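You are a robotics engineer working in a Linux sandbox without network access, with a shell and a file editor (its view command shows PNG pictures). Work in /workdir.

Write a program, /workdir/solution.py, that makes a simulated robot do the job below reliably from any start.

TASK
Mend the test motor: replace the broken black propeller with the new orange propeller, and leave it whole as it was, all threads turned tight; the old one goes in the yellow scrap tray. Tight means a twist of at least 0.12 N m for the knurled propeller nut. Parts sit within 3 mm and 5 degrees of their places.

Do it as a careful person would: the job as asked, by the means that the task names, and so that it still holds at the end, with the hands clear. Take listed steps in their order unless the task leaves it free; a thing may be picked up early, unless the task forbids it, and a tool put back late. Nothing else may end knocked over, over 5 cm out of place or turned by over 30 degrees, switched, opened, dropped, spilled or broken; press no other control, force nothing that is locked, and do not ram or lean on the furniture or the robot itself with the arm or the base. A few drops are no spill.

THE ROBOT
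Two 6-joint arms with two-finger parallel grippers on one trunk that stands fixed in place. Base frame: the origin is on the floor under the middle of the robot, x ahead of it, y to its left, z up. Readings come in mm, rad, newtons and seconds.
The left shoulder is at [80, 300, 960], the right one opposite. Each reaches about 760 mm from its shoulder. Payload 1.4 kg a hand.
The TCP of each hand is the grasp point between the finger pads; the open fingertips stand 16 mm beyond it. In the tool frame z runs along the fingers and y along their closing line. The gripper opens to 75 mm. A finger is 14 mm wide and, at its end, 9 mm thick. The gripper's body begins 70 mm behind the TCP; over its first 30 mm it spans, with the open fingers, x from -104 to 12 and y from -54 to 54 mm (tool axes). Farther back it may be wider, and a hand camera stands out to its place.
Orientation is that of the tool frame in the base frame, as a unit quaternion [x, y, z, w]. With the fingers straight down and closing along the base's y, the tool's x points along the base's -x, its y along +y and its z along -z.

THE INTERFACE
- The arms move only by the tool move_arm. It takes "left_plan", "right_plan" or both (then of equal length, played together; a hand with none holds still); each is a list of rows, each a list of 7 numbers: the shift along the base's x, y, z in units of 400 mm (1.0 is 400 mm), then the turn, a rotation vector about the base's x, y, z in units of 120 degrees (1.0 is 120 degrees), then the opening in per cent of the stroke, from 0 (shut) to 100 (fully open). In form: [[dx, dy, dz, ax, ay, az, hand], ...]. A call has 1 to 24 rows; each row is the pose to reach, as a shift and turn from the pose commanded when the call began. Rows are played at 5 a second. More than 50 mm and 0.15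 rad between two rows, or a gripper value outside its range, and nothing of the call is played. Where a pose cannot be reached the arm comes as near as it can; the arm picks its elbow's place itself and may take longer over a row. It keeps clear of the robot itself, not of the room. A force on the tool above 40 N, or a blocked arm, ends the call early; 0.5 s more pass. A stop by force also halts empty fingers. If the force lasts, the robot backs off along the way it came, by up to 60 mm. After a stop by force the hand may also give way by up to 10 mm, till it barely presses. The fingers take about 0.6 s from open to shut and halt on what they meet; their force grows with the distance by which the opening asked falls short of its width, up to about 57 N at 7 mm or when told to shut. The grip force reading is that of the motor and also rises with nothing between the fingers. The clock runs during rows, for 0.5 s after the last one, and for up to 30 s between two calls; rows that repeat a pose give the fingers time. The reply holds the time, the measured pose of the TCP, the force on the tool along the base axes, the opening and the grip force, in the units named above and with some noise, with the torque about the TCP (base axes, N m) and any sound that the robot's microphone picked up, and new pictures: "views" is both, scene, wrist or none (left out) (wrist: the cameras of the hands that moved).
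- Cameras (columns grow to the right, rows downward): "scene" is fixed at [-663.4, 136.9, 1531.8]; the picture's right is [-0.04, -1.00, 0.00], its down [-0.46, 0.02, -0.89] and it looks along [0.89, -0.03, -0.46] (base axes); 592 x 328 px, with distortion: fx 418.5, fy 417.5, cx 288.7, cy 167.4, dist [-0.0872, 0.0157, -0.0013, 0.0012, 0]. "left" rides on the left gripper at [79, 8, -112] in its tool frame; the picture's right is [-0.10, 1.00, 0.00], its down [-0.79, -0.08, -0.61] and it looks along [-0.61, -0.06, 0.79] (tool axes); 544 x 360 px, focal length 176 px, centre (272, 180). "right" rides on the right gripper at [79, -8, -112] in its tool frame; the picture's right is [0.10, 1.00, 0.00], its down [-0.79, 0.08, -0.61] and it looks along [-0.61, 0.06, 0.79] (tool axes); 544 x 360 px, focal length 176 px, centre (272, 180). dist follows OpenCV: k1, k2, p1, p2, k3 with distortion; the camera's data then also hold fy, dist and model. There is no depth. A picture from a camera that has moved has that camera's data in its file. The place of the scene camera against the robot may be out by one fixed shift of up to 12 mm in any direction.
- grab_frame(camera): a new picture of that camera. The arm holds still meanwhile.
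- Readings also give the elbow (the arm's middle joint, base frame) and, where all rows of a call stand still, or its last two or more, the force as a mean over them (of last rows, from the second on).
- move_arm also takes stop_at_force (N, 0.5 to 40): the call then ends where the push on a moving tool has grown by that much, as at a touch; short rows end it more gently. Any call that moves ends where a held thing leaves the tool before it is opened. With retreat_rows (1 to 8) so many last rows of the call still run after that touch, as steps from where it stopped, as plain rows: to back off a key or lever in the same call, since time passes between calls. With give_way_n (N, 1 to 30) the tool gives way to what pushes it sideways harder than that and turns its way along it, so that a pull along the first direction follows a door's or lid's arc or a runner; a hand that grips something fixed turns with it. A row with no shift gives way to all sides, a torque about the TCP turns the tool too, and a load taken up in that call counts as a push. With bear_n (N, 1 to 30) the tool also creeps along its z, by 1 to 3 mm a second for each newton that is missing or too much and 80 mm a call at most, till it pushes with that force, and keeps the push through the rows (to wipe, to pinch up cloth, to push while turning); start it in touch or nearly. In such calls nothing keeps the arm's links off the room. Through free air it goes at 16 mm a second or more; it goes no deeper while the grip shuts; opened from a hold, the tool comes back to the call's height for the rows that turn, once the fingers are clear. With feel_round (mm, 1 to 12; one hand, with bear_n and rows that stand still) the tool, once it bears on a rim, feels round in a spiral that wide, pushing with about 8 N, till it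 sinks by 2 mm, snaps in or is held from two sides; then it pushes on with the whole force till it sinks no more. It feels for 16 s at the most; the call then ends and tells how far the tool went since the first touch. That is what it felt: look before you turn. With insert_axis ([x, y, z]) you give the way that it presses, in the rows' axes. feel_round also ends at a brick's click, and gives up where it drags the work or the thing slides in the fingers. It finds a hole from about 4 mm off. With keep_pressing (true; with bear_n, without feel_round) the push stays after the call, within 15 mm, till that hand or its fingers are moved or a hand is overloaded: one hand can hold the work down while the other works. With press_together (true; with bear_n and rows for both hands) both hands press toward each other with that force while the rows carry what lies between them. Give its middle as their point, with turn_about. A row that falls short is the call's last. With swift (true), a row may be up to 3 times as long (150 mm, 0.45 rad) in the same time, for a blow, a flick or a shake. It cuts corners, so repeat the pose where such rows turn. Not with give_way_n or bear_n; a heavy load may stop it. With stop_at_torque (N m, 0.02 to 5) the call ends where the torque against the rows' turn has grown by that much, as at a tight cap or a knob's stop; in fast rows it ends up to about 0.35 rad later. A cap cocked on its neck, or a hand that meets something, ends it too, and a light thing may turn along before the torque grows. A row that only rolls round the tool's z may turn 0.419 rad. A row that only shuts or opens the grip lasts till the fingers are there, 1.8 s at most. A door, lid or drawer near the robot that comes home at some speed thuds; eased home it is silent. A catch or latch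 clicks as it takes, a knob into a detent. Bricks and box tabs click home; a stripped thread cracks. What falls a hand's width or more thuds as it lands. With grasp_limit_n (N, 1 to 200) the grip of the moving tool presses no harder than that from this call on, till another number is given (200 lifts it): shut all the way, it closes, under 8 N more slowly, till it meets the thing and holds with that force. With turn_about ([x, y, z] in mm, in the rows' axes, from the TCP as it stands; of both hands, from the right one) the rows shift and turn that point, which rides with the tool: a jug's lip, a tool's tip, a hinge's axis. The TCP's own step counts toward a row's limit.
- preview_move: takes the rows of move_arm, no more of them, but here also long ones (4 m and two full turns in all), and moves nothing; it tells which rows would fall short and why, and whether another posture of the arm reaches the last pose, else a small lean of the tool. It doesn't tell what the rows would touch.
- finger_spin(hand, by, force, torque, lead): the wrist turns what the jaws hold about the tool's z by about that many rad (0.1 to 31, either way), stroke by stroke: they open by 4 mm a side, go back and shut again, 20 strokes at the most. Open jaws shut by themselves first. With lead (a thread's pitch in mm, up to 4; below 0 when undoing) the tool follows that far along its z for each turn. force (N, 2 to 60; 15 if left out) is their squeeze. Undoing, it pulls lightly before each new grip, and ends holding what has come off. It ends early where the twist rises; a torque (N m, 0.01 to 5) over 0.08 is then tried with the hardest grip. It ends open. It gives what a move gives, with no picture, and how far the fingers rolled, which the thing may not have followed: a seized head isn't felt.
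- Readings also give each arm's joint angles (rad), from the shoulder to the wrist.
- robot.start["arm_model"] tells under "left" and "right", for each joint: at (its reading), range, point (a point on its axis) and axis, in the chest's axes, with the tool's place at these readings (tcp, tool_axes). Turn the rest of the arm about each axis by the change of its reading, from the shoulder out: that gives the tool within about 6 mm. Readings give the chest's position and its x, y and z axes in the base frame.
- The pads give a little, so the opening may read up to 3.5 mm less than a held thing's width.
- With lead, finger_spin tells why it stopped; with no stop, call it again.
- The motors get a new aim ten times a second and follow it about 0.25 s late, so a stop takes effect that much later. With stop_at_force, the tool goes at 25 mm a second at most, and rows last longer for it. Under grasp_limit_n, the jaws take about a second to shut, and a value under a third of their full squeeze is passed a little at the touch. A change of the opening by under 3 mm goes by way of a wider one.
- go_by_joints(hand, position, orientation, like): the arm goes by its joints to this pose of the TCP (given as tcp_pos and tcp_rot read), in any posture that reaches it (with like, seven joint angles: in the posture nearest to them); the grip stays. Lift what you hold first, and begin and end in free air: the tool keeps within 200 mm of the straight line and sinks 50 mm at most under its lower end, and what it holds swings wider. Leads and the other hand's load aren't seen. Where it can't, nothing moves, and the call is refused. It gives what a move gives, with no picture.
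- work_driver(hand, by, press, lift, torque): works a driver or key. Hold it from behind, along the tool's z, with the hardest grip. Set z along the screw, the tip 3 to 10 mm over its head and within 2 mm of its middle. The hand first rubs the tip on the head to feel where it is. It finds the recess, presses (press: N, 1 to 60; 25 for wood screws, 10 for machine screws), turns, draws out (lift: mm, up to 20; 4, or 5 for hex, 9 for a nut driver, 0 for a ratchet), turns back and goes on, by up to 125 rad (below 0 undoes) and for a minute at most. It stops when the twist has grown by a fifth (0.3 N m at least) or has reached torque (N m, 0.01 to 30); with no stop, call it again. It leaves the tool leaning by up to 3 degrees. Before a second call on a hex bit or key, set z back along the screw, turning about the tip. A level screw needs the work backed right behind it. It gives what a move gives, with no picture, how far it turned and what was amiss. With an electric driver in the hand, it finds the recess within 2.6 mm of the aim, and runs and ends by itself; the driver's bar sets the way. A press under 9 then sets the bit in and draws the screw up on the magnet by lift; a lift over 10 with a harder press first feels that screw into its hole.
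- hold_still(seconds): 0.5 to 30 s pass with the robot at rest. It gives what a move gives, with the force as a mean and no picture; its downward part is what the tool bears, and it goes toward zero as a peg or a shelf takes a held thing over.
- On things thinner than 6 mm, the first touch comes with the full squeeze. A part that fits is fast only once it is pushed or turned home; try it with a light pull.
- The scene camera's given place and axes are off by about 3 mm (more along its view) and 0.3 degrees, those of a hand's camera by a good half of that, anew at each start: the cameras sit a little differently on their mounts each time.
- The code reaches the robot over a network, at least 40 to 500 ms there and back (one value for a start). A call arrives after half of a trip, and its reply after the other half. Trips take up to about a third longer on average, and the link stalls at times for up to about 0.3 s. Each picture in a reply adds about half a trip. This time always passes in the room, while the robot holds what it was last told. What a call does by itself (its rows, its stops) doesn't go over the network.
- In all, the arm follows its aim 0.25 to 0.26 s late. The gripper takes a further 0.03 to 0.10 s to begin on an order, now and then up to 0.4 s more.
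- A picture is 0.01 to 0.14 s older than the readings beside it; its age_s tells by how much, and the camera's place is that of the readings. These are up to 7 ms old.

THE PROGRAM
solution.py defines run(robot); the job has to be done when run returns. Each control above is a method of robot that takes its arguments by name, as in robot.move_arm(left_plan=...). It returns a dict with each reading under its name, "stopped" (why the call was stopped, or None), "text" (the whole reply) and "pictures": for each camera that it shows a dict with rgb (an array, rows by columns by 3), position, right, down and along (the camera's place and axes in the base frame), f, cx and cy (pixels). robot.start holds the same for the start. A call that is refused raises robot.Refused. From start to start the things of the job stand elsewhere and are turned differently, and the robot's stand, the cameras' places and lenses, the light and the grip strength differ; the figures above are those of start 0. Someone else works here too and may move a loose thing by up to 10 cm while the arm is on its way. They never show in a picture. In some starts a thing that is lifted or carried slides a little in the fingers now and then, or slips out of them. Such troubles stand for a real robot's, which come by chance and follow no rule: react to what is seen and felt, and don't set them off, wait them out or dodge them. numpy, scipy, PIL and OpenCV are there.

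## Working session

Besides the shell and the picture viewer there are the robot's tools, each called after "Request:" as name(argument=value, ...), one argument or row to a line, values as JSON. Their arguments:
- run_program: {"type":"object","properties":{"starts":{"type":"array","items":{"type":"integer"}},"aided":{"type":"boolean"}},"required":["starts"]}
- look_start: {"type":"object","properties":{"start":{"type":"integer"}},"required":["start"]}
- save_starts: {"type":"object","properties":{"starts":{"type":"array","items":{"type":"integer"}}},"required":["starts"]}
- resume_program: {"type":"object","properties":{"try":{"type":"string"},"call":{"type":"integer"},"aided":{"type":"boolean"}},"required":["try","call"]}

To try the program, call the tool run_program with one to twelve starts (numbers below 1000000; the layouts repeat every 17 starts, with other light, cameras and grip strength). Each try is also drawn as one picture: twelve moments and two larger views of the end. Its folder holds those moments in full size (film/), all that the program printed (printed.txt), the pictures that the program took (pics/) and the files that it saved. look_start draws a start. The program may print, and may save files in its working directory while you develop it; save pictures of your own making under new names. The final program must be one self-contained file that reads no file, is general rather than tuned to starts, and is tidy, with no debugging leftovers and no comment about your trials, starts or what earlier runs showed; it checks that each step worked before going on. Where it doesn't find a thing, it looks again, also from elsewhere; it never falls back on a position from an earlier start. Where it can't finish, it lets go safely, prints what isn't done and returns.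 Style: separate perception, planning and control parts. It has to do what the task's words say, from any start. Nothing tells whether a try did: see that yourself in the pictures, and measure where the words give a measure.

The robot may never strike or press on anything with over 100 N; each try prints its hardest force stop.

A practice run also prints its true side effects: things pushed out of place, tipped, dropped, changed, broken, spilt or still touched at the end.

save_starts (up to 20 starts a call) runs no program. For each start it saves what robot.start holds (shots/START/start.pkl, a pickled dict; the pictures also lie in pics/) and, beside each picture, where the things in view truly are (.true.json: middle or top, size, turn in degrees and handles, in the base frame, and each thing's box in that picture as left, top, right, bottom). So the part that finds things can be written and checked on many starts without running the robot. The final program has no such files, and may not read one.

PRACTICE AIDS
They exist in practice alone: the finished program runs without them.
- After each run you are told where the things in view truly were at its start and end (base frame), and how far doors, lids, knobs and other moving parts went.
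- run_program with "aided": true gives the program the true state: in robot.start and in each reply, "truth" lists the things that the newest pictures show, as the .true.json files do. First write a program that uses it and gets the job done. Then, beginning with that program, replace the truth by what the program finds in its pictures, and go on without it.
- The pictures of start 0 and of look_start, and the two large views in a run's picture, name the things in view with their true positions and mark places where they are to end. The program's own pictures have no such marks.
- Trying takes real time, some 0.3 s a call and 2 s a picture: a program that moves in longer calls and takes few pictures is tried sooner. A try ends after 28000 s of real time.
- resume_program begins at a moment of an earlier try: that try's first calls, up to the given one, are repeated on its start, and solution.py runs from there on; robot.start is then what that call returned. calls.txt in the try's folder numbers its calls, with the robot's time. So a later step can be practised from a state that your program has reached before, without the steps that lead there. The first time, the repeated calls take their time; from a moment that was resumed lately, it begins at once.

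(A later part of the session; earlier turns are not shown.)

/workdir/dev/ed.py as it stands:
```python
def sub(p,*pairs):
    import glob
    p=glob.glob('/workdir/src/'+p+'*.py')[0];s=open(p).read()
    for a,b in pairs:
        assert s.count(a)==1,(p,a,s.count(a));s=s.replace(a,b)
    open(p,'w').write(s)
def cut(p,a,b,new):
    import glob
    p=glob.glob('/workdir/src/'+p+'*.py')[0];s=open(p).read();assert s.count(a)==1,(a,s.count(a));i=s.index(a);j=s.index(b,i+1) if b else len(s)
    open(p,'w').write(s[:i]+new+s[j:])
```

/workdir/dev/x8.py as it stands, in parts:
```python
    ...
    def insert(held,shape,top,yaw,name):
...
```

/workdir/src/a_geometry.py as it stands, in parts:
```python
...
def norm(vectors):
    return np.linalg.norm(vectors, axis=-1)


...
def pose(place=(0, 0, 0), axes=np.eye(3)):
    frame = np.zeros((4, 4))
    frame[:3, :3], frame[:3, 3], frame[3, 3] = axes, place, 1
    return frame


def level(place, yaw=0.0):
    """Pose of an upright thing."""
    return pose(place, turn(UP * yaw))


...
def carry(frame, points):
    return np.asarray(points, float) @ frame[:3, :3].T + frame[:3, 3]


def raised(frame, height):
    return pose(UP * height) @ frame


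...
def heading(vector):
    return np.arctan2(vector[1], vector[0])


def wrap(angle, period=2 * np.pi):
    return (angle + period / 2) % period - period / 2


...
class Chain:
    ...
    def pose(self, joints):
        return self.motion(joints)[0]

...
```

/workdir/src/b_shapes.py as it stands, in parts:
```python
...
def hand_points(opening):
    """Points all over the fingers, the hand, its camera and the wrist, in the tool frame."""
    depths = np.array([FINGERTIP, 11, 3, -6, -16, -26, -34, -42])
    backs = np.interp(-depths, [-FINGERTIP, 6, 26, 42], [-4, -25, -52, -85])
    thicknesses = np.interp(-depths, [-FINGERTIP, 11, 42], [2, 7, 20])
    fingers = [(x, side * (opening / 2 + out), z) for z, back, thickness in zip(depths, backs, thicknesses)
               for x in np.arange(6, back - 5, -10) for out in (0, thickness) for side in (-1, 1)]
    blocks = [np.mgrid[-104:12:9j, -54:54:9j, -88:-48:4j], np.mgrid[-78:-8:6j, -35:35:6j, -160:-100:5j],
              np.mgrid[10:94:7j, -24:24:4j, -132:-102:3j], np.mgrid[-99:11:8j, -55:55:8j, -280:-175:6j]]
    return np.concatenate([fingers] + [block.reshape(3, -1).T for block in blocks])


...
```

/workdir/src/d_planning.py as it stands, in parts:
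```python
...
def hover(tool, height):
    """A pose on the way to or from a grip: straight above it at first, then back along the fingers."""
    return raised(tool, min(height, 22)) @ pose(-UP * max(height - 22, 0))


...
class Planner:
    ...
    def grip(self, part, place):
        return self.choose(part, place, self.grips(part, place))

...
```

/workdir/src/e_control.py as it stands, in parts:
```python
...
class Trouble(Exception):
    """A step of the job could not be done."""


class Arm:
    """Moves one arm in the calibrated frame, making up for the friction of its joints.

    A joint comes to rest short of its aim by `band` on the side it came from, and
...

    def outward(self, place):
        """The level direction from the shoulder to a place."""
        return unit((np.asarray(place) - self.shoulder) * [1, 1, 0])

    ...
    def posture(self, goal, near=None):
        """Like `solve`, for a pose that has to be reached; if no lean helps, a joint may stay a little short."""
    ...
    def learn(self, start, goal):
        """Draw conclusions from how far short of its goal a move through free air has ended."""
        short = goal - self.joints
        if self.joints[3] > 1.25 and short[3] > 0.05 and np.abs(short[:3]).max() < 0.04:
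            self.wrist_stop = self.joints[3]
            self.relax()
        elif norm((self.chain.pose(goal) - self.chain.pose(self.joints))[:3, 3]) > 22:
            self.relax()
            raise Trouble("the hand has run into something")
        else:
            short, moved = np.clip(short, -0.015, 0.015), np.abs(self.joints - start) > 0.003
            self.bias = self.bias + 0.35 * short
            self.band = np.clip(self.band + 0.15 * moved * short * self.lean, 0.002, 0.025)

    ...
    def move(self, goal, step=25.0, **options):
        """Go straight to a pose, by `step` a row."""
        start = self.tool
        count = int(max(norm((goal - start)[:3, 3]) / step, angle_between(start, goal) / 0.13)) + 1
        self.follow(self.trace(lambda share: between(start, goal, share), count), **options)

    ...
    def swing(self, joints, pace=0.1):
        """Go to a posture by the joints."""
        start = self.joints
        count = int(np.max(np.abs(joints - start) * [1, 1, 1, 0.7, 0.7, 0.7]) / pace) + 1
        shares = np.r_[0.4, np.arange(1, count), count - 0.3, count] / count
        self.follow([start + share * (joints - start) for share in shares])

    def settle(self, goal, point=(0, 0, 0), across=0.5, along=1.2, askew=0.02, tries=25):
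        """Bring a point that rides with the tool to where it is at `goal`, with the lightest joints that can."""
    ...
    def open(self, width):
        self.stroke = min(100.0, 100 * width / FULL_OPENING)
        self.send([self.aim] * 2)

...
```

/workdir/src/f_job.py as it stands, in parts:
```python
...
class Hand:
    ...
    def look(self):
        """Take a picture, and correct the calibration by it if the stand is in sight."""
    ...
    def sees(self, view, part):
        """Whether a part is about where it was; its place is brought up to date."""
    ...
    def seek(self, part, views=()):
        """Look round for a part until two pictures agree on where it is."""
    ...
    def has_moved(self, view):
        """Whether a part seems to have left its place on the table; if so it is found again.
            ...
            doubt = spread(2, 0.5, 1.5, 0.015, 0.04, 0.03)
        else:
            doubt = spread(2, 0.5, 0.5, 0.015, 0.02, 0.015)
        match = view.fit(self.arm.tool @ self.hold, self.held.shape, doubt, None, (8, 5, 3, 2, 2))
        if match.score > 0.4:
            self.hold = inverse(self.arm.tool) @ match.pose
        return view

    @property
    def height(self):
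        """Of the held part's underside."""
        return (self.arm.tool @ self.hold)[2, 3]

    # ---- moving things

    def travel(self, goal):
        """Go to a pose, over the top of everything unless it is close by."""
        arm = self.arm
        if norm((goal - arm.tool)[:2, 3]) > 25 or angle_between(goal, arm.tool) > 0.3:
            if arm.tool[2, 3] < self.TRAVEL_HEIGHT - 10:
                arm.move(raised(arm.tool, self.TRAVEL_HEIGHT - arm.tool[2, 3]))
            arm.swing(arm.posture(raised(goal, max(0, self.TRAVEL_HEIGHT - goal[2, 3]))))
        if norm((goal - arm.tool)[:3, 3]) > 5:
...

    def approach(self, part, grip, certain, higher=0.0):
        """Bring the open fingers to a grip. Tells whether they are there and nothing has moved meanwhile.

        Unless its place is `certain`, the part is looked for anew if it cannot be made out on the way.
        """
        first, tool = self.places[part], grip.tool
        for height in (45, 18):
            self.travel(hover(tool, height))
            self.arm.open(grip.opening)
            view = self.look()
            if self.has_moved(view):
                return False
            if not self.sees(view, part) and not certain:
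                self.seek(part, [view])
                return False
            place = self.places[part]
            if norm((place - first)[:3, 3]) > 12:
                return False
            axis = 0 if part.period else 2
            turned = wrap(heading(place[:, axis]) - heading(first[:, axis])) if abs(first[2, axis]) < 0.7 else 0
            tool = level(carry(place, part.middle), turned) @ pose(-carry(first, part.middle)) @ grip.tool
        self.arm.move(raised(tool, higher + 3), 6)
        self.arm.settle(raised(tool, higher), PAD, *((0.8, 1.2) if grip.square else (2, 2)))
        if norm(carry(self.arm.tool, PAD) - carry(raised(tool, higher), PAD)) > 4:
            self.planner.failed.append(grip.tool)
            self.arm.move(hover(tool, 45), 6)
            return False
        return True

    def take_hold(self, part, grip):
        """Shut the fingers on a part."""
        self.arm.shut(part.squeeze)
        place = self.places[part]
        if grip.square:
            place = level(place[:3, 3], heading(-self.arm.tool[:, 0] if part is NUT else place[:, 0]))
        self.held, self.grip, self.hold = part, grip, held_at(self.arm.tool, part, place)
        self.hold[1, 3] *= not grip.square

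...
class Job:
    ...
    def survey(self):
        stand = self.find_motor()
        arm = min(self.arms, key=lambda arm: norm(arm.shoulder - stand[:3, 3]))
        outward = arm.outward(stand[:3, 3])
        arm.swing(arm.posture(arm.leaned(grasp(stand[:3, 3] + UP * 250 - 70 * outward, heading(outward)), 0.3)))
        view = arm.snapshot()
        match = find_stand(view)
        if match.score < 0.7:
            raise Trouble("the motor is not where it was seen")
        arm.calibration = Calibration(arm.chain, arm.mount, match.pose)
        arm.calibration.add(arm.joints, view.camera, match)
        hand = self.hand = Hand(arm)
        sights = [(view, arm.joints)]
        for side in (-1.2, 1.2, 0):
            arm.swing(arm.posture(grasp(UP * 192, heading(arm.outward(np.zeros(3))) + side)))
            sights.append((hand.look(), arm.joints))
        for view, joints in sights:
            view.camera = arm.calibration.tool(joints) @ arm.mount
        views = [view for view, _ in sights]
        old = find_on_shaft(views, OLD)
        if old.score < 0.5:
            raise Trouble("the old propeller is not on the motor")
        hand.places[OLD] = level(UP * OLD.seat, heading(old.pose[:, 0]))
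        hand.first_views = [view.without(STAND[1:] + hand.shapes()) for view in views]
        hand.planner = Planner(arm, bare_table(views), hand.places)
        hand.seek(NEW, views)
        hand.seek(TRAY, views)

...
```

```bash
cd /workdir; cat dev/w3.py; cat dev/ed.py; cat dev/build.sh; cat dev/x5.py; cat dev/o.sh; cat src/a_geometry.py
```

```text
"""offline grips for awkward places"""
from w1 import *
from main import ps,f1
def tl(t): return f1(t[:3,3])+' y%.0f l%.0f'%(np.degrees(heading(-t[:,0])),180-np.degrees(tilt(t)))
def setup(run):
    a,V=loadviews(run);T=truths(run);h=Hand(a);h.places[OLD]=level(UP*98,np.pi/2);P=Planner(a,bare_table(V),h.places);h.planner=P
    n=T['orange propeller'];h.places[NEW]=raised(n,-5);P.holder=raised(n,-31);h.places[TRAY]=raised(T['yellow scrap tray'],-15)@level(0,np.pi/2);return h,P
if __name__=='__main__':
  rng=np.random.default_rng(1)
  for run in sys.argv[1:]:
    h,P=setup('../runs/024_start'+run);del h.places[CONE]
    for part in (NUT,CONE,NEW):
        if part is NEW: h.places.pop(OLD,0)
        bad=[];n=0
        while n<10:
            ly=rng.random()<(0.3 if part.period else 0.6);p=level([*rng.uniform(-90,90,2),0],rng.uniform(-3.2,3.2))
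            if rng.random()<0.3: p=level([*P.holder[:2,3],0])@level(p[:3,3]*0.6,heading(p[:,0]))
            if abs(p[0,3])<50 and abs(p[1,3])<60: p=raised(p,7.3)
            p=p@part.resting(turn([part.topple*ly,0,0]));pts=carry(p,part.points)
            if part.period: pts=carry(p,np.c_[np.arange(-100,101,4.),np.zeros(51),np.full(51,6)])
            g=min(gap(pts,np.eye(4),STAND[2:]),gap(pts,P.holder,HOLDER),gap(pts,np.eye(4),[BASE]) if p[2,3]-part.resting(p[:3,:3])[2,3]<1 else 99)
            if g<(6 if part.period else 0.5) or g>15 or np.abs(p[:2,3]).max()<25: continue
            n+=1;h.places[part]=p;G=P.grip(part,p)
            if G is None:
                t=time.time();G=P.shove(part,p);bad.append('%s%s%s(%ds)'%(f1(p[:2,3]),'L'*ly,'+' if G else '!!',time.time()-t))
        del h.places[part];print(run,part.name,len(bad),*bad)
def sub(p,*pairs):
    import glob
    p=glob.glob('/workdir/src/'+p+'*.py')[0];s=open(p).read()
    for a,b in pairs:
        assert s.count(a)==1,(p,a,s.count(a));s=s.replace(a,b)
    open(p,'w').write(s)
def cut(p,a,b,new):
    import glob
    p=glob.glob('/workdir/src/'+p+'*.py')[0];s=open(p).read();assert s.count(a)==1,(a,s.count(a));i=s.index(a);j=s.index(b,i+1) if b else len(s)
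    open(p,'w').write(s[:i]+new+s[j:])
# usage: build.sh final|dev
cd /workdir
if [ "$1" = final ]; then cat src/[a-z]_*.py > solution.py; else printf "import sys; sys.path.insert(0,'/workdir/dev')\nfrom main import run\n" > solution.py; fi
wc -l solution.py
"""forced slips at random moments of the carries"""
from main import *
CARRIES={1:CONE,2:NUT,3:OLD,4:NEW,5:NUT,6:CONE}
def make(count=2,odds=(.15,.25,.08,.14,.23,.15),seed=0):
  def patch(job):
    s=G['robot'].start;rng=np.random.default_rng(seed+int(abs(sum(s['left_tcp_pos'])+s['right_tcp_pos'][0]*7)*10))
    todo={int(k):rng.integers(3,34) for k in rng.choice(list(CARRIES),count,False,odds)};say('PLAN',todo);send=Arm.send
    def slipping(arm,aims,**o):
        hand=job.hand;k=G['step']
        if hand and k in todo and hand.held is CARRIES[k] and arm.stroke==0 and not o:
            p=arm.tool@hand.hold
            if not (norm(p[:2,3])<6 and p[2,3]<SHAFT_TOP+1):
                if todo[k]<len(aims):
                    n=todo.pop(k)
                    if n: send(arm,aims[:n])
                    say('DROP',hand.held.name,ps(arm.tool@hand.hold));arm.stroke=min(100,(hand.grip.width+8)/.75);send(arm,(aims[n:]+aims[-1:]*2)[:2]);arm.stroke=0;send(arm,[arm.aim]*3)
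                    raise Trouble('slip')
                todo[k]-=len(aims)
        return send(arm,aims,**o)
    Arm.send=slipping
  return patch
def fingerprint(run): return np.array(__import__('json').load(open('/workdir/runs/%s/pics/000_left.json'%run))['position'])
def mixed(plain=(),flips=(),**k):
  def patch(job):
    me=np.array(G['robot'].start['pictures']['left']['position'])
    if any(norm(me-fingerprint(r))<0.11 for r in plain): return say('PLAIN')
    if any(norm(me-fingerprint(r))<0.11 for r in flips):
        say('FLIP');hand=None
        for step in (job.survey,job.take_off_cone,job.take_off_nut): job.attempt(step)
        hand=job.hand;hand.places[NUT]=NUT.facing(hand.places[NUT],-UP);G['step']=3;return
    return make(**k)(job)
  return patch
# usage: o.sh RUN [pattern]
grep -E "${2:-.}" /workdir/runs/$1/out.txt | cut -c1-220 | sed 's/  */ /g; s/\.0\b//g; s/-0\b/0/g; s/ propeller//; s/nose cone/cone/'
"""Mend the test motor: swap its broken black propeller for the orange one.

Lengths are in mm and angles in rad. Once the motor stand has been found, all
places are given in its frame: the origin lies on the table under the shaft,
x points away from the label and z up.
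"""
from collections import namedtuple
from contextlib import suppress
from copy import copy
from dataclasses import dataclass
from functools import cached_property, lru_cache
from itertools import product

import cv2
import numpy as np
from scipy.linalg import block_diag
from scipy.spatial.transform import Rotation

# =============================================================================
# Geometry
# =============================================================================

UP = np.array([0.0, 0.0, 1.0])
FINGERS_DOWN = np.diag([-1.0, 1.0, -1.0])


def norm(vectors):
    return np.linalg.norm(vectors, axis=-1)


def unit(vector):
    return np.asarray(vector, float) / max(norm(vector), 1e-9)


def turn(vector):
    """Rotation matrix of a rotation vector."""
    return cv2.Rodrigues(np.asarray(vector, float))[0]


def rotvec(matrix):
    return cv2.Rodrigues(np.asarray(matrix, float))[0][:, 0]


def pose(place=(0, 0, 0), axes=np.eye(3)):
    frame = np.zeros((4, 4))
    frame[:3, :3], frame[:3, 3], frame[3, 3] = axes, place, 1
    return frame


def level(place, yaw=0.0):
    """Pose of an upright thing."""
    return pose(place, turn(UP * yaw))


def grasp(place, yaw):
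    """Pose of the tool with the fingers straight down and the hand's bulk toward `yaw`."""
    return pose(place, turn(UP * yaw) @ FINGERS_DOWN)


def inverse(frame):
    return pose(-frame[:3, :3].T @ frame[:3, 3], frame[:3, :3].T)


def carry(frame, points):
    return np.asarray(points, float) @ frame[:3, :3].T + frame[:3, 3]


def raised(frame, height):
    return pose(UP * height) @ frame


def nudge(step):
    """Pose of a six-vector: a shift and a rotation vector."""
    return pose(step[:3], turn(step[3:]))


def twist(frame):
    return np.r_[frame[:3, 3], rotvec(frame[:3, :3])]


def between(start, end, share):
    swing = rotvec(end[:3, :3] @ start[:3, :3].T)
    return pose(start[:3, 3] + share * (end - start)[:3, 3], turn(share * swing) @ start[:3, :3])


def heading(vector):
    return np.arctan2(vector[1], vector[0])


def wrap(angle, period=2 * np.pi):
    return (angle + period / 2) % period - period / 2


def tilt(frame):
    """Angle between a frame's z and the vertical."""
    return np.arccos(np.clip(frame[2, 2], -1, 1))


def angle_between(first, second):
    return norm(rotvec(first[:3, :3].T @ second[:3, :3]))


def spread(*sigmas):
    return np.diag(np.square(sigmas, dtype=float))


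def in_own_axes(frame, covariance):
    """The covariance of a pose, turned from the room's axes to its own."""
    axes = block_diag(frame[:3, :3], frame[:3, :3])
    return axes.T @ covariance @ axes


def box(x0, x1, y0, y1, z0, z1):
    return np.array([(x, y, z) for x in (x0, x1) for y in (y0, y1) for z in (z0, z1)], float)


def lathe(*profile, count=40):
    """Points of a solid of revolution about z, from (radius, height) pairs."""
    angles = np.arange(count) * 2 * np.pi / count
    return np.concatenate([np.c_[r * np.cos(angles), r * np.sin(angles), np.full(count, z)]
                           for r, z in profile])


class Chain:
    """Kinematics of one arm, in the base frame."""

    JOINTS = [0, 1, 3, 4, 5, 6]
    WEIGHTS = np.array([1, 1, 1, 200, 200, 200.0])

    def __init__(self, start, side):
        model, chest = start["arm_model"][side], np.array(start["chest position"])
        self.home = np.array(model["at"])[self.JOINTS]
        self.limits = np.array(model["range"])[self.JOINTS]
        self.points = np.array(model["point"])[self.JOINTS] + chest
        self.axes = np.array([unit(model["axis"][joint]) for joint in self.JOINTS])
        self.tool = pose(model["tcp"] + chest, turn(rotvec(np.transpose(model["tool_axes"]))))

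    def motion(self, joints):
        """The tool's pose and its Jacobian."""
        rotation, shift, points, axes = np.eye(3), np.zeros(3), [], []
        for point, axis, angle in zip(self.points, self.axes, joints - self.home):
            points.append(rotation @ point + shift)
            axes.append(rotation @ axis)
            rotation = rotation @ turn(axis * angle)
            shift = points[-1] - rotation @ point
        tool = pose(shift, rotation) @ self.tool
        axes, levers = np.array(axes).T, (tool[:3, 3] - points).T
        return tool, np.vstack([axes[[1, 2, 0]] * levers[[2, 0, 1]] - axes[[2, 0, 1]] * levers[[1, 2, 0]], axes])

    def pose(self, joints):
        return self.motion(joints)[0]

    def solve(self, goal, joints):
        """The joint angles near `joints` that reach a pose, or None."""
        misses = []
        while len(misses) < 8 or misses[-1] < 0.9 * misses[-5]:
            tool, jacobian = self.motion(joints)
            miss = np.append((goal - tool)[:3, 3], rotvec(goal[:3, :3] @ tool[:3, :3].T)) * self.WEIGHTS
            misses.append(norm(miss))
            if misses[-1] < 0.02:
                return joints
            jacobian = jacobian * self.WEIGHTS[:, None]
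            step = np.linalg.solve(jacobian.T @ jacobian + 4 * np.eye(6), jacobian.T @ miss)
            joints = joints + step * min(1, 0.4 / np.abs(step).max())
        return None
```

```bash
cd /workdir; cp -r src /tmp/src_0325; cat > /tmp/e1.py <<'EOF'
import sys; sys.path.insert(0,'/workdir/dev')
from ed import *
sub('e',('''    """A step of the job could not be done."""
''','''    """A step of the job could not be done."""


class Blocked(Trouble):
    """The arm has met something on its way."""
'''),
('raise Trouble("the hand has run into something")','raise Blocked("the hand has run into something")'),
('''    def outward(self, place):''','''    @property
    def rest(self):
        """A pose high up at the robot's side, out of the other arm's way."""
        aside = [-100, 100 if self.side == "left" else -100, 60]
        return self.calibration.trunk @ pose(aside) @ self.chain.pose(self.chain.home)

    def outward(self, place):'''))
cut('f','    def approach(self','    def take_hold(','''    def home_in(self, part, grip, certain):
        """Go down toward a grip, watching the part. Gives the corrected pose, or None if something has moved.

        Unless its place is `certain`, the part is looked for anew if it cannot be made out on the way.
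        """
        first, tool = self.places[part], grip.tool
        for height in (45, 18):
            self.travel(hover(tool, height))
            self.arm.open(grip.opening)
            view = self.look()
            if self.has_moved(view):
                return None
            if not self.sees(view, part) and not certain:
                self.seek(part, [view])
                return None
            place = self.places[part]
            if norm((place - first)[:3, 3]) > 12:
                return None
            axis = 0 if part.period else 2
            turned = wrap(heading(place[:, axis]) - heading(first[:, axis])) if abs(first[2, axis]) < 0.7 else 0
            tool = level(carry(place, part.middle), turned) @ pose(-carry(first, part.middle)) @ grip.tool
        return tool

    def approach(self, part, grip, certain, higher=0.0):
        """Bring the open fingers to a grip, or a little `higher`. Tells whether they are there."""
        arm = self.arm
        with suppress(Blocked):
            tool = self.home_in(part, grip, certain)
            if tool is None:
                return False
            tool = raised(tool, higher)
            arm.move(raised(tool, 3), 6)
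            arm.settle(tool, PAD, *((0.8, 1.2) if grip.square else (2, 2)))
            if norm(carry(arm.tool, PAD) - carry(tool, PAD)) < 4:
                return True
        self.planner.failed.append(grip.tool)
        arm.move(hover(arm.tool, 45), 6, free=False)
        return False

''')
sub('f',('''        outward = arm.outward(stand[:3, 3])
''','''        idle = self.arms[arm is self.arms[0]]
        idle.swing(idle.posture(idle.rest))
        outward = arm.outward(stand[:3, 3])
'''))
sub('b',('-54:54:9j','-62:62:9j'))
EOF
python /tmp/e1.py; sed -n 1,60p dev/w1.py; sh dev/o.sh 045_start43 | tail -30
```

```text
from core import *
import time
def loadviews(run):
    D=pickle.load(open(run+'/views.pkl','rb'));V=[]
    for rgb,f,c,h,cam,q in D['views']:
        v=View(dict(rgb=rgb,f=f,cx=c[0]+.5,cy=c[1]+.5),cam);v.hidden=h;v.joints=q;V.append(v)
    a=Arm.__new__(Arm);a.__dict__.update(D['arm']);a.wrist_stop=np.inf;return a,V
def truths(run):
    L=load(run);T={}
    for n,kw,r in L:
        for t in r.get('truth') or []: T[t['name']]=t
    c=T['red nose cone'];S=inverse(level([*c['centre'][:2],740],np.radians(T['broken black propeller']['yaw']+90)))
    return {k:S@level(t['centre'],np.radians(t['yaw'])) for k,t in T.items() if 'centre' in t}
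if __name__=='__main__':
  ims=[]
  for run in sorted(glob.glob('../runs/024_*')):
    a,V=loadviews(run);T=truths(run);t0=time.time();o=run[-7:]
    for part,name,rests in((NEW,'orange propeller',[level(UP*26),level(0)]),(TRAY,'yellow scrap tray',[level(0)])):
        m=search(V,part,rests)
        if m.pose is None: o+=' NONE';continue
        e=carry(m.pose,part.middle)-T[name][:3,3];o+=' | %.2f %s %.1f'%(m.score,e.round(1),np.degrees(wrap(heading(m.pose[:,0])-heading(T[name][:,0])+(np.pi/2 if part is TRAY else 0),np.pi)))
        o+=str(np.array([recognise(v,part,m.pose,spread(2,2,2,.01,.01,.02)).score for v in V]))
    print(o,'%.1fs'%(time.time()-t0))
    b=bare_table(V);L=[v.from_above(v.rgb,0) for v in V];im=sum(l*s[...,None] for l,s in L)/np.maximum(sum(s for l,s in L),1)[...,None]
    im=np.ascontiguousarray(im[...,::-1].astype(np.uint8));cs,_=cv2.findContours(b.astype(np.uint8),cv2.RETR_LIST,cv2.CHAIN_APPROX_NONE);cv2.drawContours(im,cs,-1,(0,255,0),1)
    ims.append(label(np.ascontiguousarray(im[::-1,::-1][50:330]),run[-7:]))
  sheet(ims,4)
 249 702 hold [0.7 0.2 18.1] d [0.4 0.3 0.6 0.1 1.1 0.3] at [58.2 205.5 86.2] y-179 t0.1 TRUE [47 207 86.5] y1 t3
 249 702 sees scrap tray [51.5 208.3 0.3] y-1 t1.4 
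 251 705 hold [0.9 0.1 18.4] d [0.1 0.1 0.3 0 0.9 0] at [62.7 208.8 50.7] y179 t1.9 TRUE [52 210 50.5] y-1 t4
 251 705 sees scrap tray [51.4 208.8 0.1] y-1 t1.5 
 257 717 sees scrap tray [51.7 209.1 0.4] y-1 t1.8 
 257 717 sees black [61.4 209.8 4.8] y179 t0.3 TRUE [51 211 3.5] y-1 t0
 257 717 STEP 4 fit the new
 262 733 sees orange [154.6 -128.8 25.1] y67 t3.1 TRUE [153 -129 25.5] y-112 t0
 265 738 sees orange [153 -129.2 27.5] y67 t2.8 TRUE [153 -129 25.5] y-112 t0
 268 741 sees orange [152.7 -128.7 27] y67 t2.9 TRUE [153 -129 25.5] y-112 t0
 271 748 took orange [129.3 -169.7 38.2] y-113 t24.4 askew op 18.8
 274 753 hold [-46.9 0.1 12.1] d [0.4 0.5 -1.7 0.2 0.5 -1.8] at [144.8 -122.5 63.8] y65 t2.2 TRUE [142 -123 66.5] y-113 t3
 274 753 spot orange [-76 -148 0] y-75 t0
 279 769 hold [-46.9 0.4 12.5] d [0.1 0.1 0.4 0.2 0.2 0.6] at [-68.3 -146 34.5] y-74 t0.1 TRUE [-66 -145 36.5] y107 t5
 287 781 sees orange [-72.7 -148.7 1.2] y-71 t0.5 TRUE [-72 -150 0.5] y108 t0
Mishap: the hand has run into something.
 296 798 sees orange [-72.4 -150.6 1.4] y-71 t0.8 TRUE [-72 -150 0.5] y108 t0
 299 801 sees orange [-72.7 -150.7 1.2] y-71 t1 TRUE [-72 -150 0.5] y108 t0
 302 807 took orange [-69.5 -155.3 23.3] y108 t3.1 askew op 16.9
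Mishap: a part does not come off.
 310 818 sees orange [-67.9 -153.4 4] y-71 t1.1 TRUE [-67 -153 0.5] y109 t0
 313 822 sees orange [-68 -153.2 2.7] y-71 t1.3 TRUE [-67 -153 0.5] y109 t0
 322 835 took orange [-65.6 -158 28.7] y108 t5.7 askew op 17
Mishap: a part does not come off.
Mishap: the hand has run into something.
Mishap: the hand has run into something.
Mishap: the hand has run into something.
 336 859 FAILED
Mishap: a move was refused (row 6 steps farther than a row can; nothing moved).
 341 867 END
```

```bash
cd /workdir; cat src/c_perception.py
```

```text
# =============================================================================
# Perception
# =============================================================================

# A shape fitted to a picture: its pose, what the picture tells about that pose
# (an information matrix), the share of its outline that was found, and in how many points.
Match = namedtuple("Match", "pose information score count", defaults=(np.zeros((6, 6)), 0.0, 0))

# The table round the stand, as a grid of cells.
CELL = 2.0
GRID = np.moveaxis(np.mgrid[-400:400:CELL, -400:400:CELL], 0, -1)


def cells_of(points):
    """The grid's indices under some points."""
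    cells = np.clip(np.round((points[..., :2] - GRID[0, 0]) / CELL).astype(int), 0, len(GRID) - 1)
    return cells[..., 0], cells[..., 1]


def hull(pixels):
    return cv2.convexHull(pixels.astype(np.float32), returnPoints=False)[:, 0]


def grown(mask, pixels):
    return cv2.dilate(mask.astype(np.uint8), np.ones((2 * pixels + 1, 2 * pixels + 1))) > 0


def camera_pose(picture):
    axes = np.c_[picture["right"], picture["down"], picture["along"]]
    return pose(picture["position"], turn(rotvec(axes)))


class View:
    """A picture of a hand camera, with the camera's pose and what the hand hides."""

    def __init__(self, picture, camera):
        self.rgb, self.camera = picture["rgb"], camera
        self.focal, self.centre = picture["f"], np.array([picture["cx"], picture["cy"]]) - 0.5
        self.size = np.array(self.rgb.shape[1::-1])
        self.hidden = np.zeros(self.rgb.shape[:2], bool)
        self.shows_stand = False

    @cached_property
    def colours(self):
        """Red, green and blue, balanced on the grey parts of the picture."""
        image = self.rgb.astype(np.float32)
        value = image.mean(2)
        grey = (value > 90) & (image.max(2) < 245) & (np.ptp(image, axis=2) < 0.25 * value)
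        if grey.sum() > 500:
            image /= np.median(image[grey] / value[grey][:, None], axis=0)
        return image.transpose(2, 0, 1)

    @cached_property
    def cues(self):
        red, green, blue = self.colours
        value = (red + green + blue) / 3
        return {"bright": value, "dark": -value, "red": red - green, "orange": red - 0.7 * blue,
                "yellow": (red + green) / 2 - blue, "brass": 0.9 * green - 0.4 * red - blue}

    @cached_property
    def masks(self):
        red, green, blue = self.colours
        return {"red": (green < 0.5 * red) & (green - blue < 0.14 * red) & (red > 60),
                "orange": (green < 0.68 * red) & (green - blue > 0.14 * red) & (blue < 0.42 * red) & (red > 110),
                "yellow": (blue < 0.7 * green) & (green > 0.62 * red) & (red > 50),
                "brass": (green - blue > 0.32 * red) & (green > 0.62 * red) & (green < 1.1 * red),
                "dark": (red < 90) & (green < 90) & (blue < 100)}

    def mask(self, colour):
        """The pixels of one colour."""
        return self.masks[colour] & ~self.hidden

    def blobs(self, colour, least):
        """Middle and area of each patch of a colour, the largest first."""
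        _, _, stats, middles = cv2.connectedComponentsWithStats(self.mask(colour).astype(np.uint8))
        found = [(middle, area) for middle, area in zip(middles[1:], stats[1:, 4]) if area >= least]
        return sorted(found, key=lambda blob: -blob[1])

    def area(self, shape):
        mask = np.zeros(self.hidden.shape, np.uint8)
        for piece in shape:
            self.paint(mask, piece.points)
        return mask > 0

    def covered(self, frame, shape, colour):
        """The share of a shape's picture that shows a colour."""
        area = self.area(placed(frame, shape))
        return self.mask(colour)[area].sum() / max(area.sum(), 1)

    def lacks(self, part, place, others):
        """Whether a part's place is in plain sight, past the `others`, and the part is not there."""
        area = self.area(placed(place, part.shape))
        free = area & ~self.hidden & ~self.area(others)
        middle = carry(place, part.middle)
        return (self.inside(self.project(middle)) and self.local(middle)[2] > 50 and free.sum() > 0.6 * area.sum()
                and self.mask(part.colour)[free].mean() < 0.15)

    def without(self, shape):
        """The same view with a shape's picture counted as hidden."""
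        view = copy(self)
        view.hidden = self.hidden | grown(self.area(shape), 1)
        return view

    def hide_hand(self, tool, side, opening):
        mask = np.zeros(self.hidden.shape, np.uint8)
        for finger in finger_outlines(side, opening):
            root = [[8, finger[-1, 1], -70], [8, finger[0, 1], -72], [-100, finger[-1, 1], -50]]
            self.paint(mask, carry(tool, np.r_[finger, root]))
        body = np.r_[box(12, 12, -64, 64, -88, -70), box(-104, -104, -64, 64, -88, -48)]
        self.paint(mask, carry(tool, body))
        self.hidden |= grown(mask, 2)

    def paint(self, mask, points, value=1, border=1):
        pixels = self.project(points)
        polygon = np.round(pixels[hull(pixels)] * 8).astype(np.int32)
        cv2.fillPoly(mask, [polygon], value, shift=3)
        cv2.polylines(mask, [polygon], True, value, border, shift=3)

    def local(self, points):
        return carry(inverse(self.camera), points)

    def project(self, points):
        seen = self.local(points)
        return seen[..., :2] / np.maximum(seen[..., 2:], 5) * self.focal + self.centre

    def ray(self, pixel):
        return self.camera[:3, :3] @ unit(np.r_[(pixel - self.centre) / self.focal, 1])

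    def on_plane(self, pixel, height):
        """Where a pixel's ray meets a level plane."""
        ray = self.ray(pixel)
        return self.camera[:3, 3] + ray * (height - self.camera[2, 3]) / min(ray[2], -0.05)

    def inside(self, pixels):
        return ((pixels >= 3) & (pixels < self.size - 4)).all(-1)

    def sample(self, image, pixels):
        pixels = pixels.astype(np.float32)
        return cv2.remap(image, pixels[..., 0], pixels[..., 1], cv2.INTER_LINEAR,
                         borderMode=cv2.BORDER_REPLICATE)

    def from_above(self, image, height):
        """An image laid out on the grid at a height, and the cells that are in sight."""
        points = np.dstack([GRID, np.full(GRID.shape[:2], height)])
        pixels = self.project(points)
        seen = self.inside(pixels) & (self.local(points)[..., 2] > 30)
        seen &= self.sample(self.hidden.astype(np.float32), pixels) == 0
        return self.sample(image.astype(np.float32), pixels), seen

    def outline(self, frame, shape):
        """Points on a shape's visible outline, their outward normals in the picture and their cues."""
        layers = np.zeros(self.hidden.shape, np.uint8)
        found = [(np.zeros((0, 3)), np.zeros((0, 2)), np.zeros(0, int))]
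        for layer, piece in enumerate(shape, 1):
            points = carry(frame, piece.points)
            depth, pixels = self.local(points)[:, 2], self.project(points)
            if depth.min() < 10:
                continue
            self.paint(layers, points, layer, border=3)
            if piece.cue is None:
                continue
            if piece.line:
                way = 1 if cv2.contourArea(pixels.astype(np.float32), True) > 0 else -1
                order = np.arange(len(points))[::way]
            else:
                order = np.r_[hull(pixels), hull(pixels)[0]]
            sides = np.diff(pixels[order], axis=0)
            lengths = norm(sides)
            ends = np.r_[0, np.cumsum(lengths)]
            along = np.arange(1.0, ends[-1], 2.0)
            side = np.searchsorted(ends, along, "right") - 1
            share = (along - ends[side]) / lengths[side]
            off_corner = (lengths[side] < 8) | (np.minimum(share, 1 - share) * lengths[side] > 1.5)
            side, share = side[off_corner], share[off_corner]
            first, second = order[side], order[side + 1]
            share = share / (share + (1 - share) * depth[second] / depth[first])
            found.append((piece.points[first] + (piece.points[second] - piece.points[first]) * share[:, None],
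                          sides[side, ::-1] * [1, -1] / lengths[side, None], np.full(len(side), layer)))
        points, normals, layer = map(np.concatenate, zip(*found))
        pixels = np.round(self.project(carry(frame, points))).astype(int)
        layers[self.hidden] = 255
        seen = self.inside(pixels)
        seen[seen] = layers[pixels[seen, 1], pixels[seen, 0]] <= layer[seen]
        return points[seen], normals[seen], np.array([shape[k - 1].cue for k in layer[seen]])

    def edges(self, pixels, normals, cues, reach):
        """Distance along each normal to the nearest good edge, and that edge's strength."""
        steps = np.arange(-reach - 1, reach + 1.01, 0.25)
        lines = pixels[:, None] + steps[:, None] * normals[:, None]
        aside = 0.8 * normals[:, None, ::-1] * [1, -1]
        profile = np.zeros(lines.shape[:2])
        for cue in set(cues):
            own = cues == cue
            profile[own] = np.mean([self.sample(self.cues[cue], lines[own] + k * aside[own])
                                    for k in (-1, 0, 1)], axis=0)
        fall, steps = profile[:, :-6] - profile[:, 6:], steps[3:-3]
        peaks = np.zeros_like(fall)
        peaks[:, 1:-1] = fall[:, 1:-1] * ((fall[:, 1:-1] >= fall[:, :-2]) & (fall[:, 1:-1] > fall[:, 2:]))
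        best = (peaks * np.exp(-0.5 * (steps / reach) ** 2)).argmax(1)[:, None]
        strength = np.take_along_axis(peaks, best, 1)
        near = np.clip(best + np.arange(-4, 5), 0, len(steps) - 1)
        weights = np.maximum(np.take_along_axis(fall, near, 1) - 0.7 * strength, 0) + 1e-6
        return (weights * steps[near]).sum(1) / weights.sum(1), strength[:, 0]

    def slide(self, frame, shape, reach):
        """Shift a shape across the picture, by up to `reach` pixels, to where it fits best."""
        points, normals, cues = self.outline(frame, shape)
        if len(points) < 8:
            return frame
        pixels = self.project(carry(frame, points))
        steps = np.arange(-reach, reach + 0.1, 1.5)
        shifts = np.stack(np.meshgrid(steps, steps), -1).reshape(-1, 2)
        support = np.zeros(len(shifts))
        for cue in set(cues):
            moved, out = pixels[cues == cue, None] + shifts, 1.5 * normals[cues == cue, None]
            fall = self.sample(self.cues[cue], moved - out) - self.sample(self.cues[cue], moved + out)
            support += np.clip(fall - 6, 0, 30).sum(0)
        shift = shifts[(support * (1 - 0.1 * (norm(shifts) / reach) ** 2)).argmax()]
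        depth = self.local(carry(frame, points))[:, 2].mean()
        return pose(self.camera[:3, :2] @ shift * depth / self.focal) @ frame

    def fit(self, guess, shape, doubt, start=None, reaches=(5, 3, 2, 2), swell=(-0.2, 0.25)):
        """Fit a shape's outline to the picture.

        `doubt` is the covariance of `guess`, in its own axes. Light and blur make an
        outline swell or shrink; `swell` gives the mean and spread of that, in pixels.
        """
        frame, wider = guess if start is None else start, swell[0]
        prior = block_diag(np.linalg.inv(doubt), swell[1] ** -2)
        for reach in reaches:
            points, normals, cues = self.outline(frame, shape)
            if len(points) < 8:
                return Match(frame)
            pixels = self.project(carry(frame, points))
            distance, strength = self.edges(pixels, normals, cues, reach)
            goals = pixels + distance[:, None] * normals
            for scale in (reach / 2, reach / 4, reach / 4):
                seen = self.local(carry(frame, points))
                miss = ((goals - self.project(carry(frame, points))) * normals).sum(1) - wider
                pull = np.c_[normals, -(normals * seen[:, :2]).sum(1) / seen[:, 2]] * self.focal / seen[:, 2:]
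                pull = pull @ self.camera[:3, :3].T @ frame[:3, :3]
                slopes = np.c_[pull, np.cross(points, pull), np.ones(len(points))]
                weights = np.clip((strength - 5) / 15, 0, 1) / (1 + (miss / scale) ** 2)
                information = slopes.T @ (slopes * weights[:, None])
                push = slopes.T @ (weights * miss) - prior @ np.r_[twist(inverse(guess) @ frame), wider - swell[0]]
                step = np.linalg.solve(information + prior, push)
                frame, wider = frame @ nudge(step[:6]), wider + step[6]
        found = (np.abs(miss) < 0.8) & (strength > 8)
        blurred = np.outer(information[:6, 6], information[:6, 6]) / (information + prior)[6, 6]
        return Match(frame, information[:6, :6] - blurred, found.mean(), found.sum())


def best(matches):
    return max(matches, key=lambda match: match.score, default=Match(None))


def measure_mount(picture, mount, side, opening):
    """The camera's true pose on the hand, from how it sees the fingers."""
    shape = [Piece(finger, "dark", True) for finger in finger_outlines(side, opening)]
    doubt = spread(2, 2, 2, 0.002, 0.002, 0.002)
    return inverse(View(picture, mount).fit(np.eye(4), shape, doubt, None, (8, 5, 3, 2), (0, 0.01)).pose) @ mount


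def find_stand(view):
    """The motor stand in the base frame, from a red patch that may be its nose cone."""
    shape = STAND + placed(level(UP * CONE.seat), CONE.shape)
    middle, matches = CONE.seat + CONE.middle[2], []
    for pixel, area in view.blobs("red", 40):
        cone = view.on_plane(pixel, TABLE_HEIGHT + middle)
        size = np.sqrt(area) * view.local(cone)[2] / view.focal
        if not (20 < size < 55 and norm(cone[:2]) < 800):
            continue
        for yaw in np.radians(np.arange(0, 360, 15)):
            guess = level(cone - UP * middle, yaw)
            match = view.fit(guess, shape, spread(20, 20, 20, 0.06, 0.06, 0.15),
                             view.slide(guess, STAND, 12), (8, 5, 3, 2))
            if view.covered(match.pose, [LABEL], "yellow") > 0.3:
                matches.append(match)
    return best(matches)


def recognise(view, part, guess, doubt, reach=12):
    """Fit a part where it is expected. The score is 0 unless its colour is there too."""
    match = best([view.fit(guess, part.shape, doubt),
                  view.fit(guess, part.shape, doubt, view.slide(guess, part.shape, reach), (8, 5, 3, 2, 2))])
    if match.count < 12 or view.covered(match.pose, part.shape, part.colour) < 0.3:
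        return Match(guess)
    return match


def footprint(frame, shape, cells):
    """How far each cell of a square grid round the origin lies from under a shape."""
    outside = np.ones((cells, cells), np.uint8)
    for piece in placed(frame, shape):
        corners = piece.points[:, 1::-1] / CELL + cells // 2
        cv2.fillConvexPoly(outside, np.round(corners[hull(corners)]).astype(np.int32), 0)
    return CELL * cv2.distanceTransform(outside, cv2.DIST_L2, 5)


def colour_map(views, colour, height):
    """For each cell at a height, the share of the views that show a colour there."""
    layers = [view.from_above(view.mask(colour), height) for view in views]
    return sum(shown * seen for shown, seen in layers) / (0.5 + sum(seen for _, seen in layers))


def likely_places(views, part, height, earlier, odds):
    """Where the views show more of a part's colour than the `earlier` ones, in its outline as it stands at a height."""
    share, former = (colour_map(group, part.colour, height + part.middle[2]) for group in (views, earlier))
    share = np.maximum(share - former, 0)
    yaws, answers = part.yaws(np.radians(5)), []
    for yaw in yaws:
        away = footprint(level(0, yaw), part.shape, 2 * int(norm(part.points).max() / CELL) + 15)
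        under, around = away == 0, (away > 4) & (away < 13)
        answers.append(cv2.filter2D(share, -1, under / under.sum() - 0.7 * around / around.sum()))
    answer = np.max(answers, axis=0) * odds
    for _ in range(4):
        cell = np.unravel_index(answer.argmax(), answer.shape)
        if answer[cell] > 0.1:
            yield level([*GRID[cell], height], yaws[np.argmax([layer[cell] for layer in answers])])
        answer[norm(GRID - GRID[cell]) < 25 + 0.25 * part.points[:, 0].max()] = 0


def patches(views, part, place):
    """For each view, the pixels of a part at a place and those of its colour round there."""
    for view in views:
        area = view.area(placed(place, part.shape))
        yield view, area & ~view.hidden, view.mask(part.colour) & grown(area, 5)


def overlap(views, part, place):
    """How well a part at a place covers the patches of its colour there, over all views."""
    both, either = 0, 1
    for _, area, colour in patches(views, part, place):
        both, either = both + np.count_nonzero(area & colour), either + np.count_nonzero(area | colour)
    return both / either


def centred(views, part, place):
    """A place shifted along the table to the middle of the patches of a part's colour."""
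    shift, total, height = np.zeros(3), 1, carry(place, part.middle)[2]
    for view, area, colour in patches(views, part, place):
        weight = np.count_nonzero(area & colour)
        if weight:
            seen, drawn = (cv2.findNonZero(mask.astype(np.uint8)).mean((0, 1)) for mask in (colour, area))
            shift, total = shift + weight * (view.on_plane(seen, height) - view.on_plane(drawn, height)), total + weight
    return pose(shift / total) @ place


def ways_to_lie(views, part, place):
    """The poses in which a part may have come to rest where it would stand at `place`."""
    if part is TRAY:
        return [place]
    if part.period:
        turns = [turn([0, pitch, 0]) @ turn([roll, 0, 0])
                 for pitch in (0, -0.12, 0.12, -0.3, 0.3) for roll in (0, -0.6, 0.6, -part.topple, part.topple)]
        return [place] + [raised(place, step - place[2, 3]) @ part.resting(axes)
                          for axes in turns for step in (0, BASE_HEIGHT)]
    turns = [np.eye(3)] + [turn(UP * yaw) @ turn([part.topple, 0, 0]) for yaw in np.radians(np.arange(0, 360, 20))]
    return [centred(views, part, raised(place, step) @ part.resting(axes))
            for axes in turns for step in (ground(place[:3, 3]), HOLDER_FOOT)]


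def confirm(views, part, guess):
    """Refine a guess over several views. The score is that of the second best of them."""
    tilts = (0.03, 0.03, 0.08) if part is TRAY else (0.15, 0.05, 0.08) if part.period else (0.05, 0.05, 0.25)
    doubt = in_own_axes(level(0, -heading(guess[:, 0])) @ guess, spread(8, 8, 3, *tilts))
    play = spread(1.5, 1.5, 1, 0.01, 0.01, 0.01)
    scores = []
    for view in 2 * views:
        match = recognise(view, part, guess, doubt + play, reach=6)
        if match.score > 0.5:
            step = twist(inverse(guess) @ match.pose)
            if step @ np.linalg.solve(doubt + play, step) < 25:
                guess, doubt = match.pose, np.linalg.inv(np.linalg.inv(doubt + play) + match.information)
            else:
                match = Match(guess)
        scores.append(match.score)
    return Match(part.facing(guess, UP), score=sorted([0.0] + scores[len(views):])[-2])


def find_on_shaft(views, part):
    """A part on the shaft, however it is turned."""
    doubt = spread(1, 1, 2, 0.01, 0.01, 0.15)
    guesses = product((part.seat, part.seat + 5), part.yaws(np.radians(15)))
    matches = [views[-1].fit(level(UP * height, yaw), part.shape, doubt, reaches=(8, 5, 3, 2))
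               for height, yaw in guesses]
    place = max(matches, key=lambda match: match.count).pose
    return best([confirm(views, part, place @ level(0, yaw)) for yaw in (0, np.pi)])


def search(views, part, others, earlier=(), odds=1.0):
    """Look for a part on the table, past the `others`. Gives the matches, the likeliest by its colour first.

    What looks like it but already shows in the `earlier` views is something else.
    `odds` tells for each cell how likely the part is to lie there.
    """
    views, guesses = [view.without(others) for view in views], []
    heights = (0, HOLDER_HEIGHT) if part in (OLD, NEW) else (0,)
    for height in heights:
        for place in likely_places(views, part, height, earlier, odds):
            ranked = [(overlap(views, part, guess), guess) for guess in ways_to_lie(views, part, place)]
            guesses += sorted(ranked, key=lambda option: -option[0])[:3]
    guesses.sort(key=lambda option: -option[0])
    least = 0.3 if part.period else 0.55
    matches = [confirm(views, part, guess) for share, guess in guesses[:10] if share > least - 0.15]
    return [match for match in matches
            if overlap(views, part, match.pose) > least and overlap(earlier, part, match.pose) < 0.27
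            and -7 < carry(match.pose, part.points)[:, 2].min() < max(heights) + HOLDER_FOOT + 6]


def bare_table(views):
    """The cells in which some view shows smooth table top, of the same grey as round the stand."""
    ring = (norm(GRID) > 85) & (norm(GRID) < 130)
    bare = np.zeros(GRID.shape[:2], bool)
    for view in views:
        image = np.log(cv2.GaussianBlur(view.colours.transpose(1, 2, 0).copy(), (0, 0), 1) + 20)
        rough = cv2.morphologyEx(image, cv2.MORPH_GRADIENT, np.ones((3, 3))).max(2)
        layers, seen = view.from_above(np.dstack([image, rough]), 0.0)
        if (ring & seen).sum() > 500:
            shade = layers[..., :3] - np.median(layers[ring & seen, :3], axis=0)
            bare |= seen & (layers[..., 3] < 0.06) & (np.ptp(shade, axis=2) < 0.1) & (np.abs(shade[..., 1]) < 0.4)
    bare = cv2.medianBlur(bare.astype(np.uint8), 5) & (footprint(np.eye(4), STAND, len(GRID)) > 0)
    _, patches = cv2.connectedComponents(cv2.morphologyEx(bare, cv2.MORPH_OPEN, np.ones((3, 3))), connectivity=4)
    return (patches > 0) & np.isin(patches, patches[ring])


class Calibration:
    """Where a hand truly is, in the frame of the stand.

    The offsets of the six joint readings, the stand's place and yaw and a shift of
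    the hand on its wrist are estimated from sights of the stand, those from
    postures like the present one counting most.
    """

    DOUBT = np.array([0.012, 0.012, 0.012, 0.06, 0.06, 0.06, 40, 40, 10, 0.1, 1.5, 1.5, 2.5])

    def __init__(self, chain, mount, stand=np.eye(4)):
        self.chain, self.mount, self.sights = chain, mount, []
        self.prior = np.r_[np.zeros(6), stand[:3, 3], heading(stand[:, 0]), np.zeros(3)]
        self.values = self.prior.copy()
        self.covariance = spread(*self.DOUBT)

    @property
    def base(self):
        return inverse(level(self.values[6:9], self.values[9]))

    @property
    def trunk(self):
        """The frame of the robot's body. The offsets turn the hand, but hardly move its TCP."""
        home = self.chain.home
        return self.base @ pose((self.chain.pose(home + self.offsets) - self.chain.pose(home))[:3, 3])

    @property
    def offsets(self):
        return self.values[:6]

    def tool(self, joints):
        return self.base @ self.chain.pose(joints + self.offsets) @ pose(self.values[10:])

    def joints(self, tool, near):
        """The readings at which the tool has a pose, or None."""
        joints = self.chain.solve(inverse(self.base) @ tool @ pose(-self.values[10:]), near + self.offsets)
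        return None if joints is None else joints - self.offsets

    def slopes(self, joints):
        """How the camera moves about the stand's origin as each estimated value grows."""
        tool, jacobian = self.chain.motion(joints + self.offsets)
        axes = self.base[:3, :3]
        spins = axes @ jacobian[3:]
        shifts = axes @ jacobian[:3] + np.cross(carry(self.base, tool[:3, 3]), spins.T).T
        return np.block([[shifts, -axes, np.zeros((3, 1)), axes @ tool[:3, :3]],
                         [spins, np.zeros((3, 3)), -UP[:, None], np.zeros((3, 3))]])

    def doubt(self, joints):
        """Covariance of the stand's apparent pose in a new picture."""
        slopes = self.slopes(joints)
        return (slopes @ self.covariance @ slopes.T + slopes[:, :6] @ slopes[:, :6].T * 0.006 ** 2
                + spread(0.5, 0.5, 0.5, 0.002, 0.002, 0.002))

    def add(self, joints, camera, match):
        """Take in where the stand was seen by a camera that was thought to be at `camera`."""
        self.sights.append((joints, inverse(camera) @ match.pose, match.information))
        for _ in range(3):
            information = np.diag(self.DOUBT ** -2.0)
            push = information @ (self.prior - self.values)
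            for age, (posture, stand, told) in enumerate(reversed(self.sights)):
                slopes = self.slopes(posture)
                play = 0.0003 + 0.0025 * np.sqrt(age) + 0.004 * min(norm(posture - joints), 1)
                noise = slopes[:, :6] @ slopes[:, :6].T * play ** 2 + spread(0.1, 0.1, 0.1, 1e-3, 1e-3, 1e-3)
                weight = told @ np.linalg.inv(np.eye(6) + noise @ told)
                information += slopes.T @ weight @ slopes
                push -= slopes.T @ weight @ twist(self.tool(posture) @ self.mount @ stand)
            self.covariance = np.linalg.inv(information)
            self.values = self.values + self.covariance @ push
```

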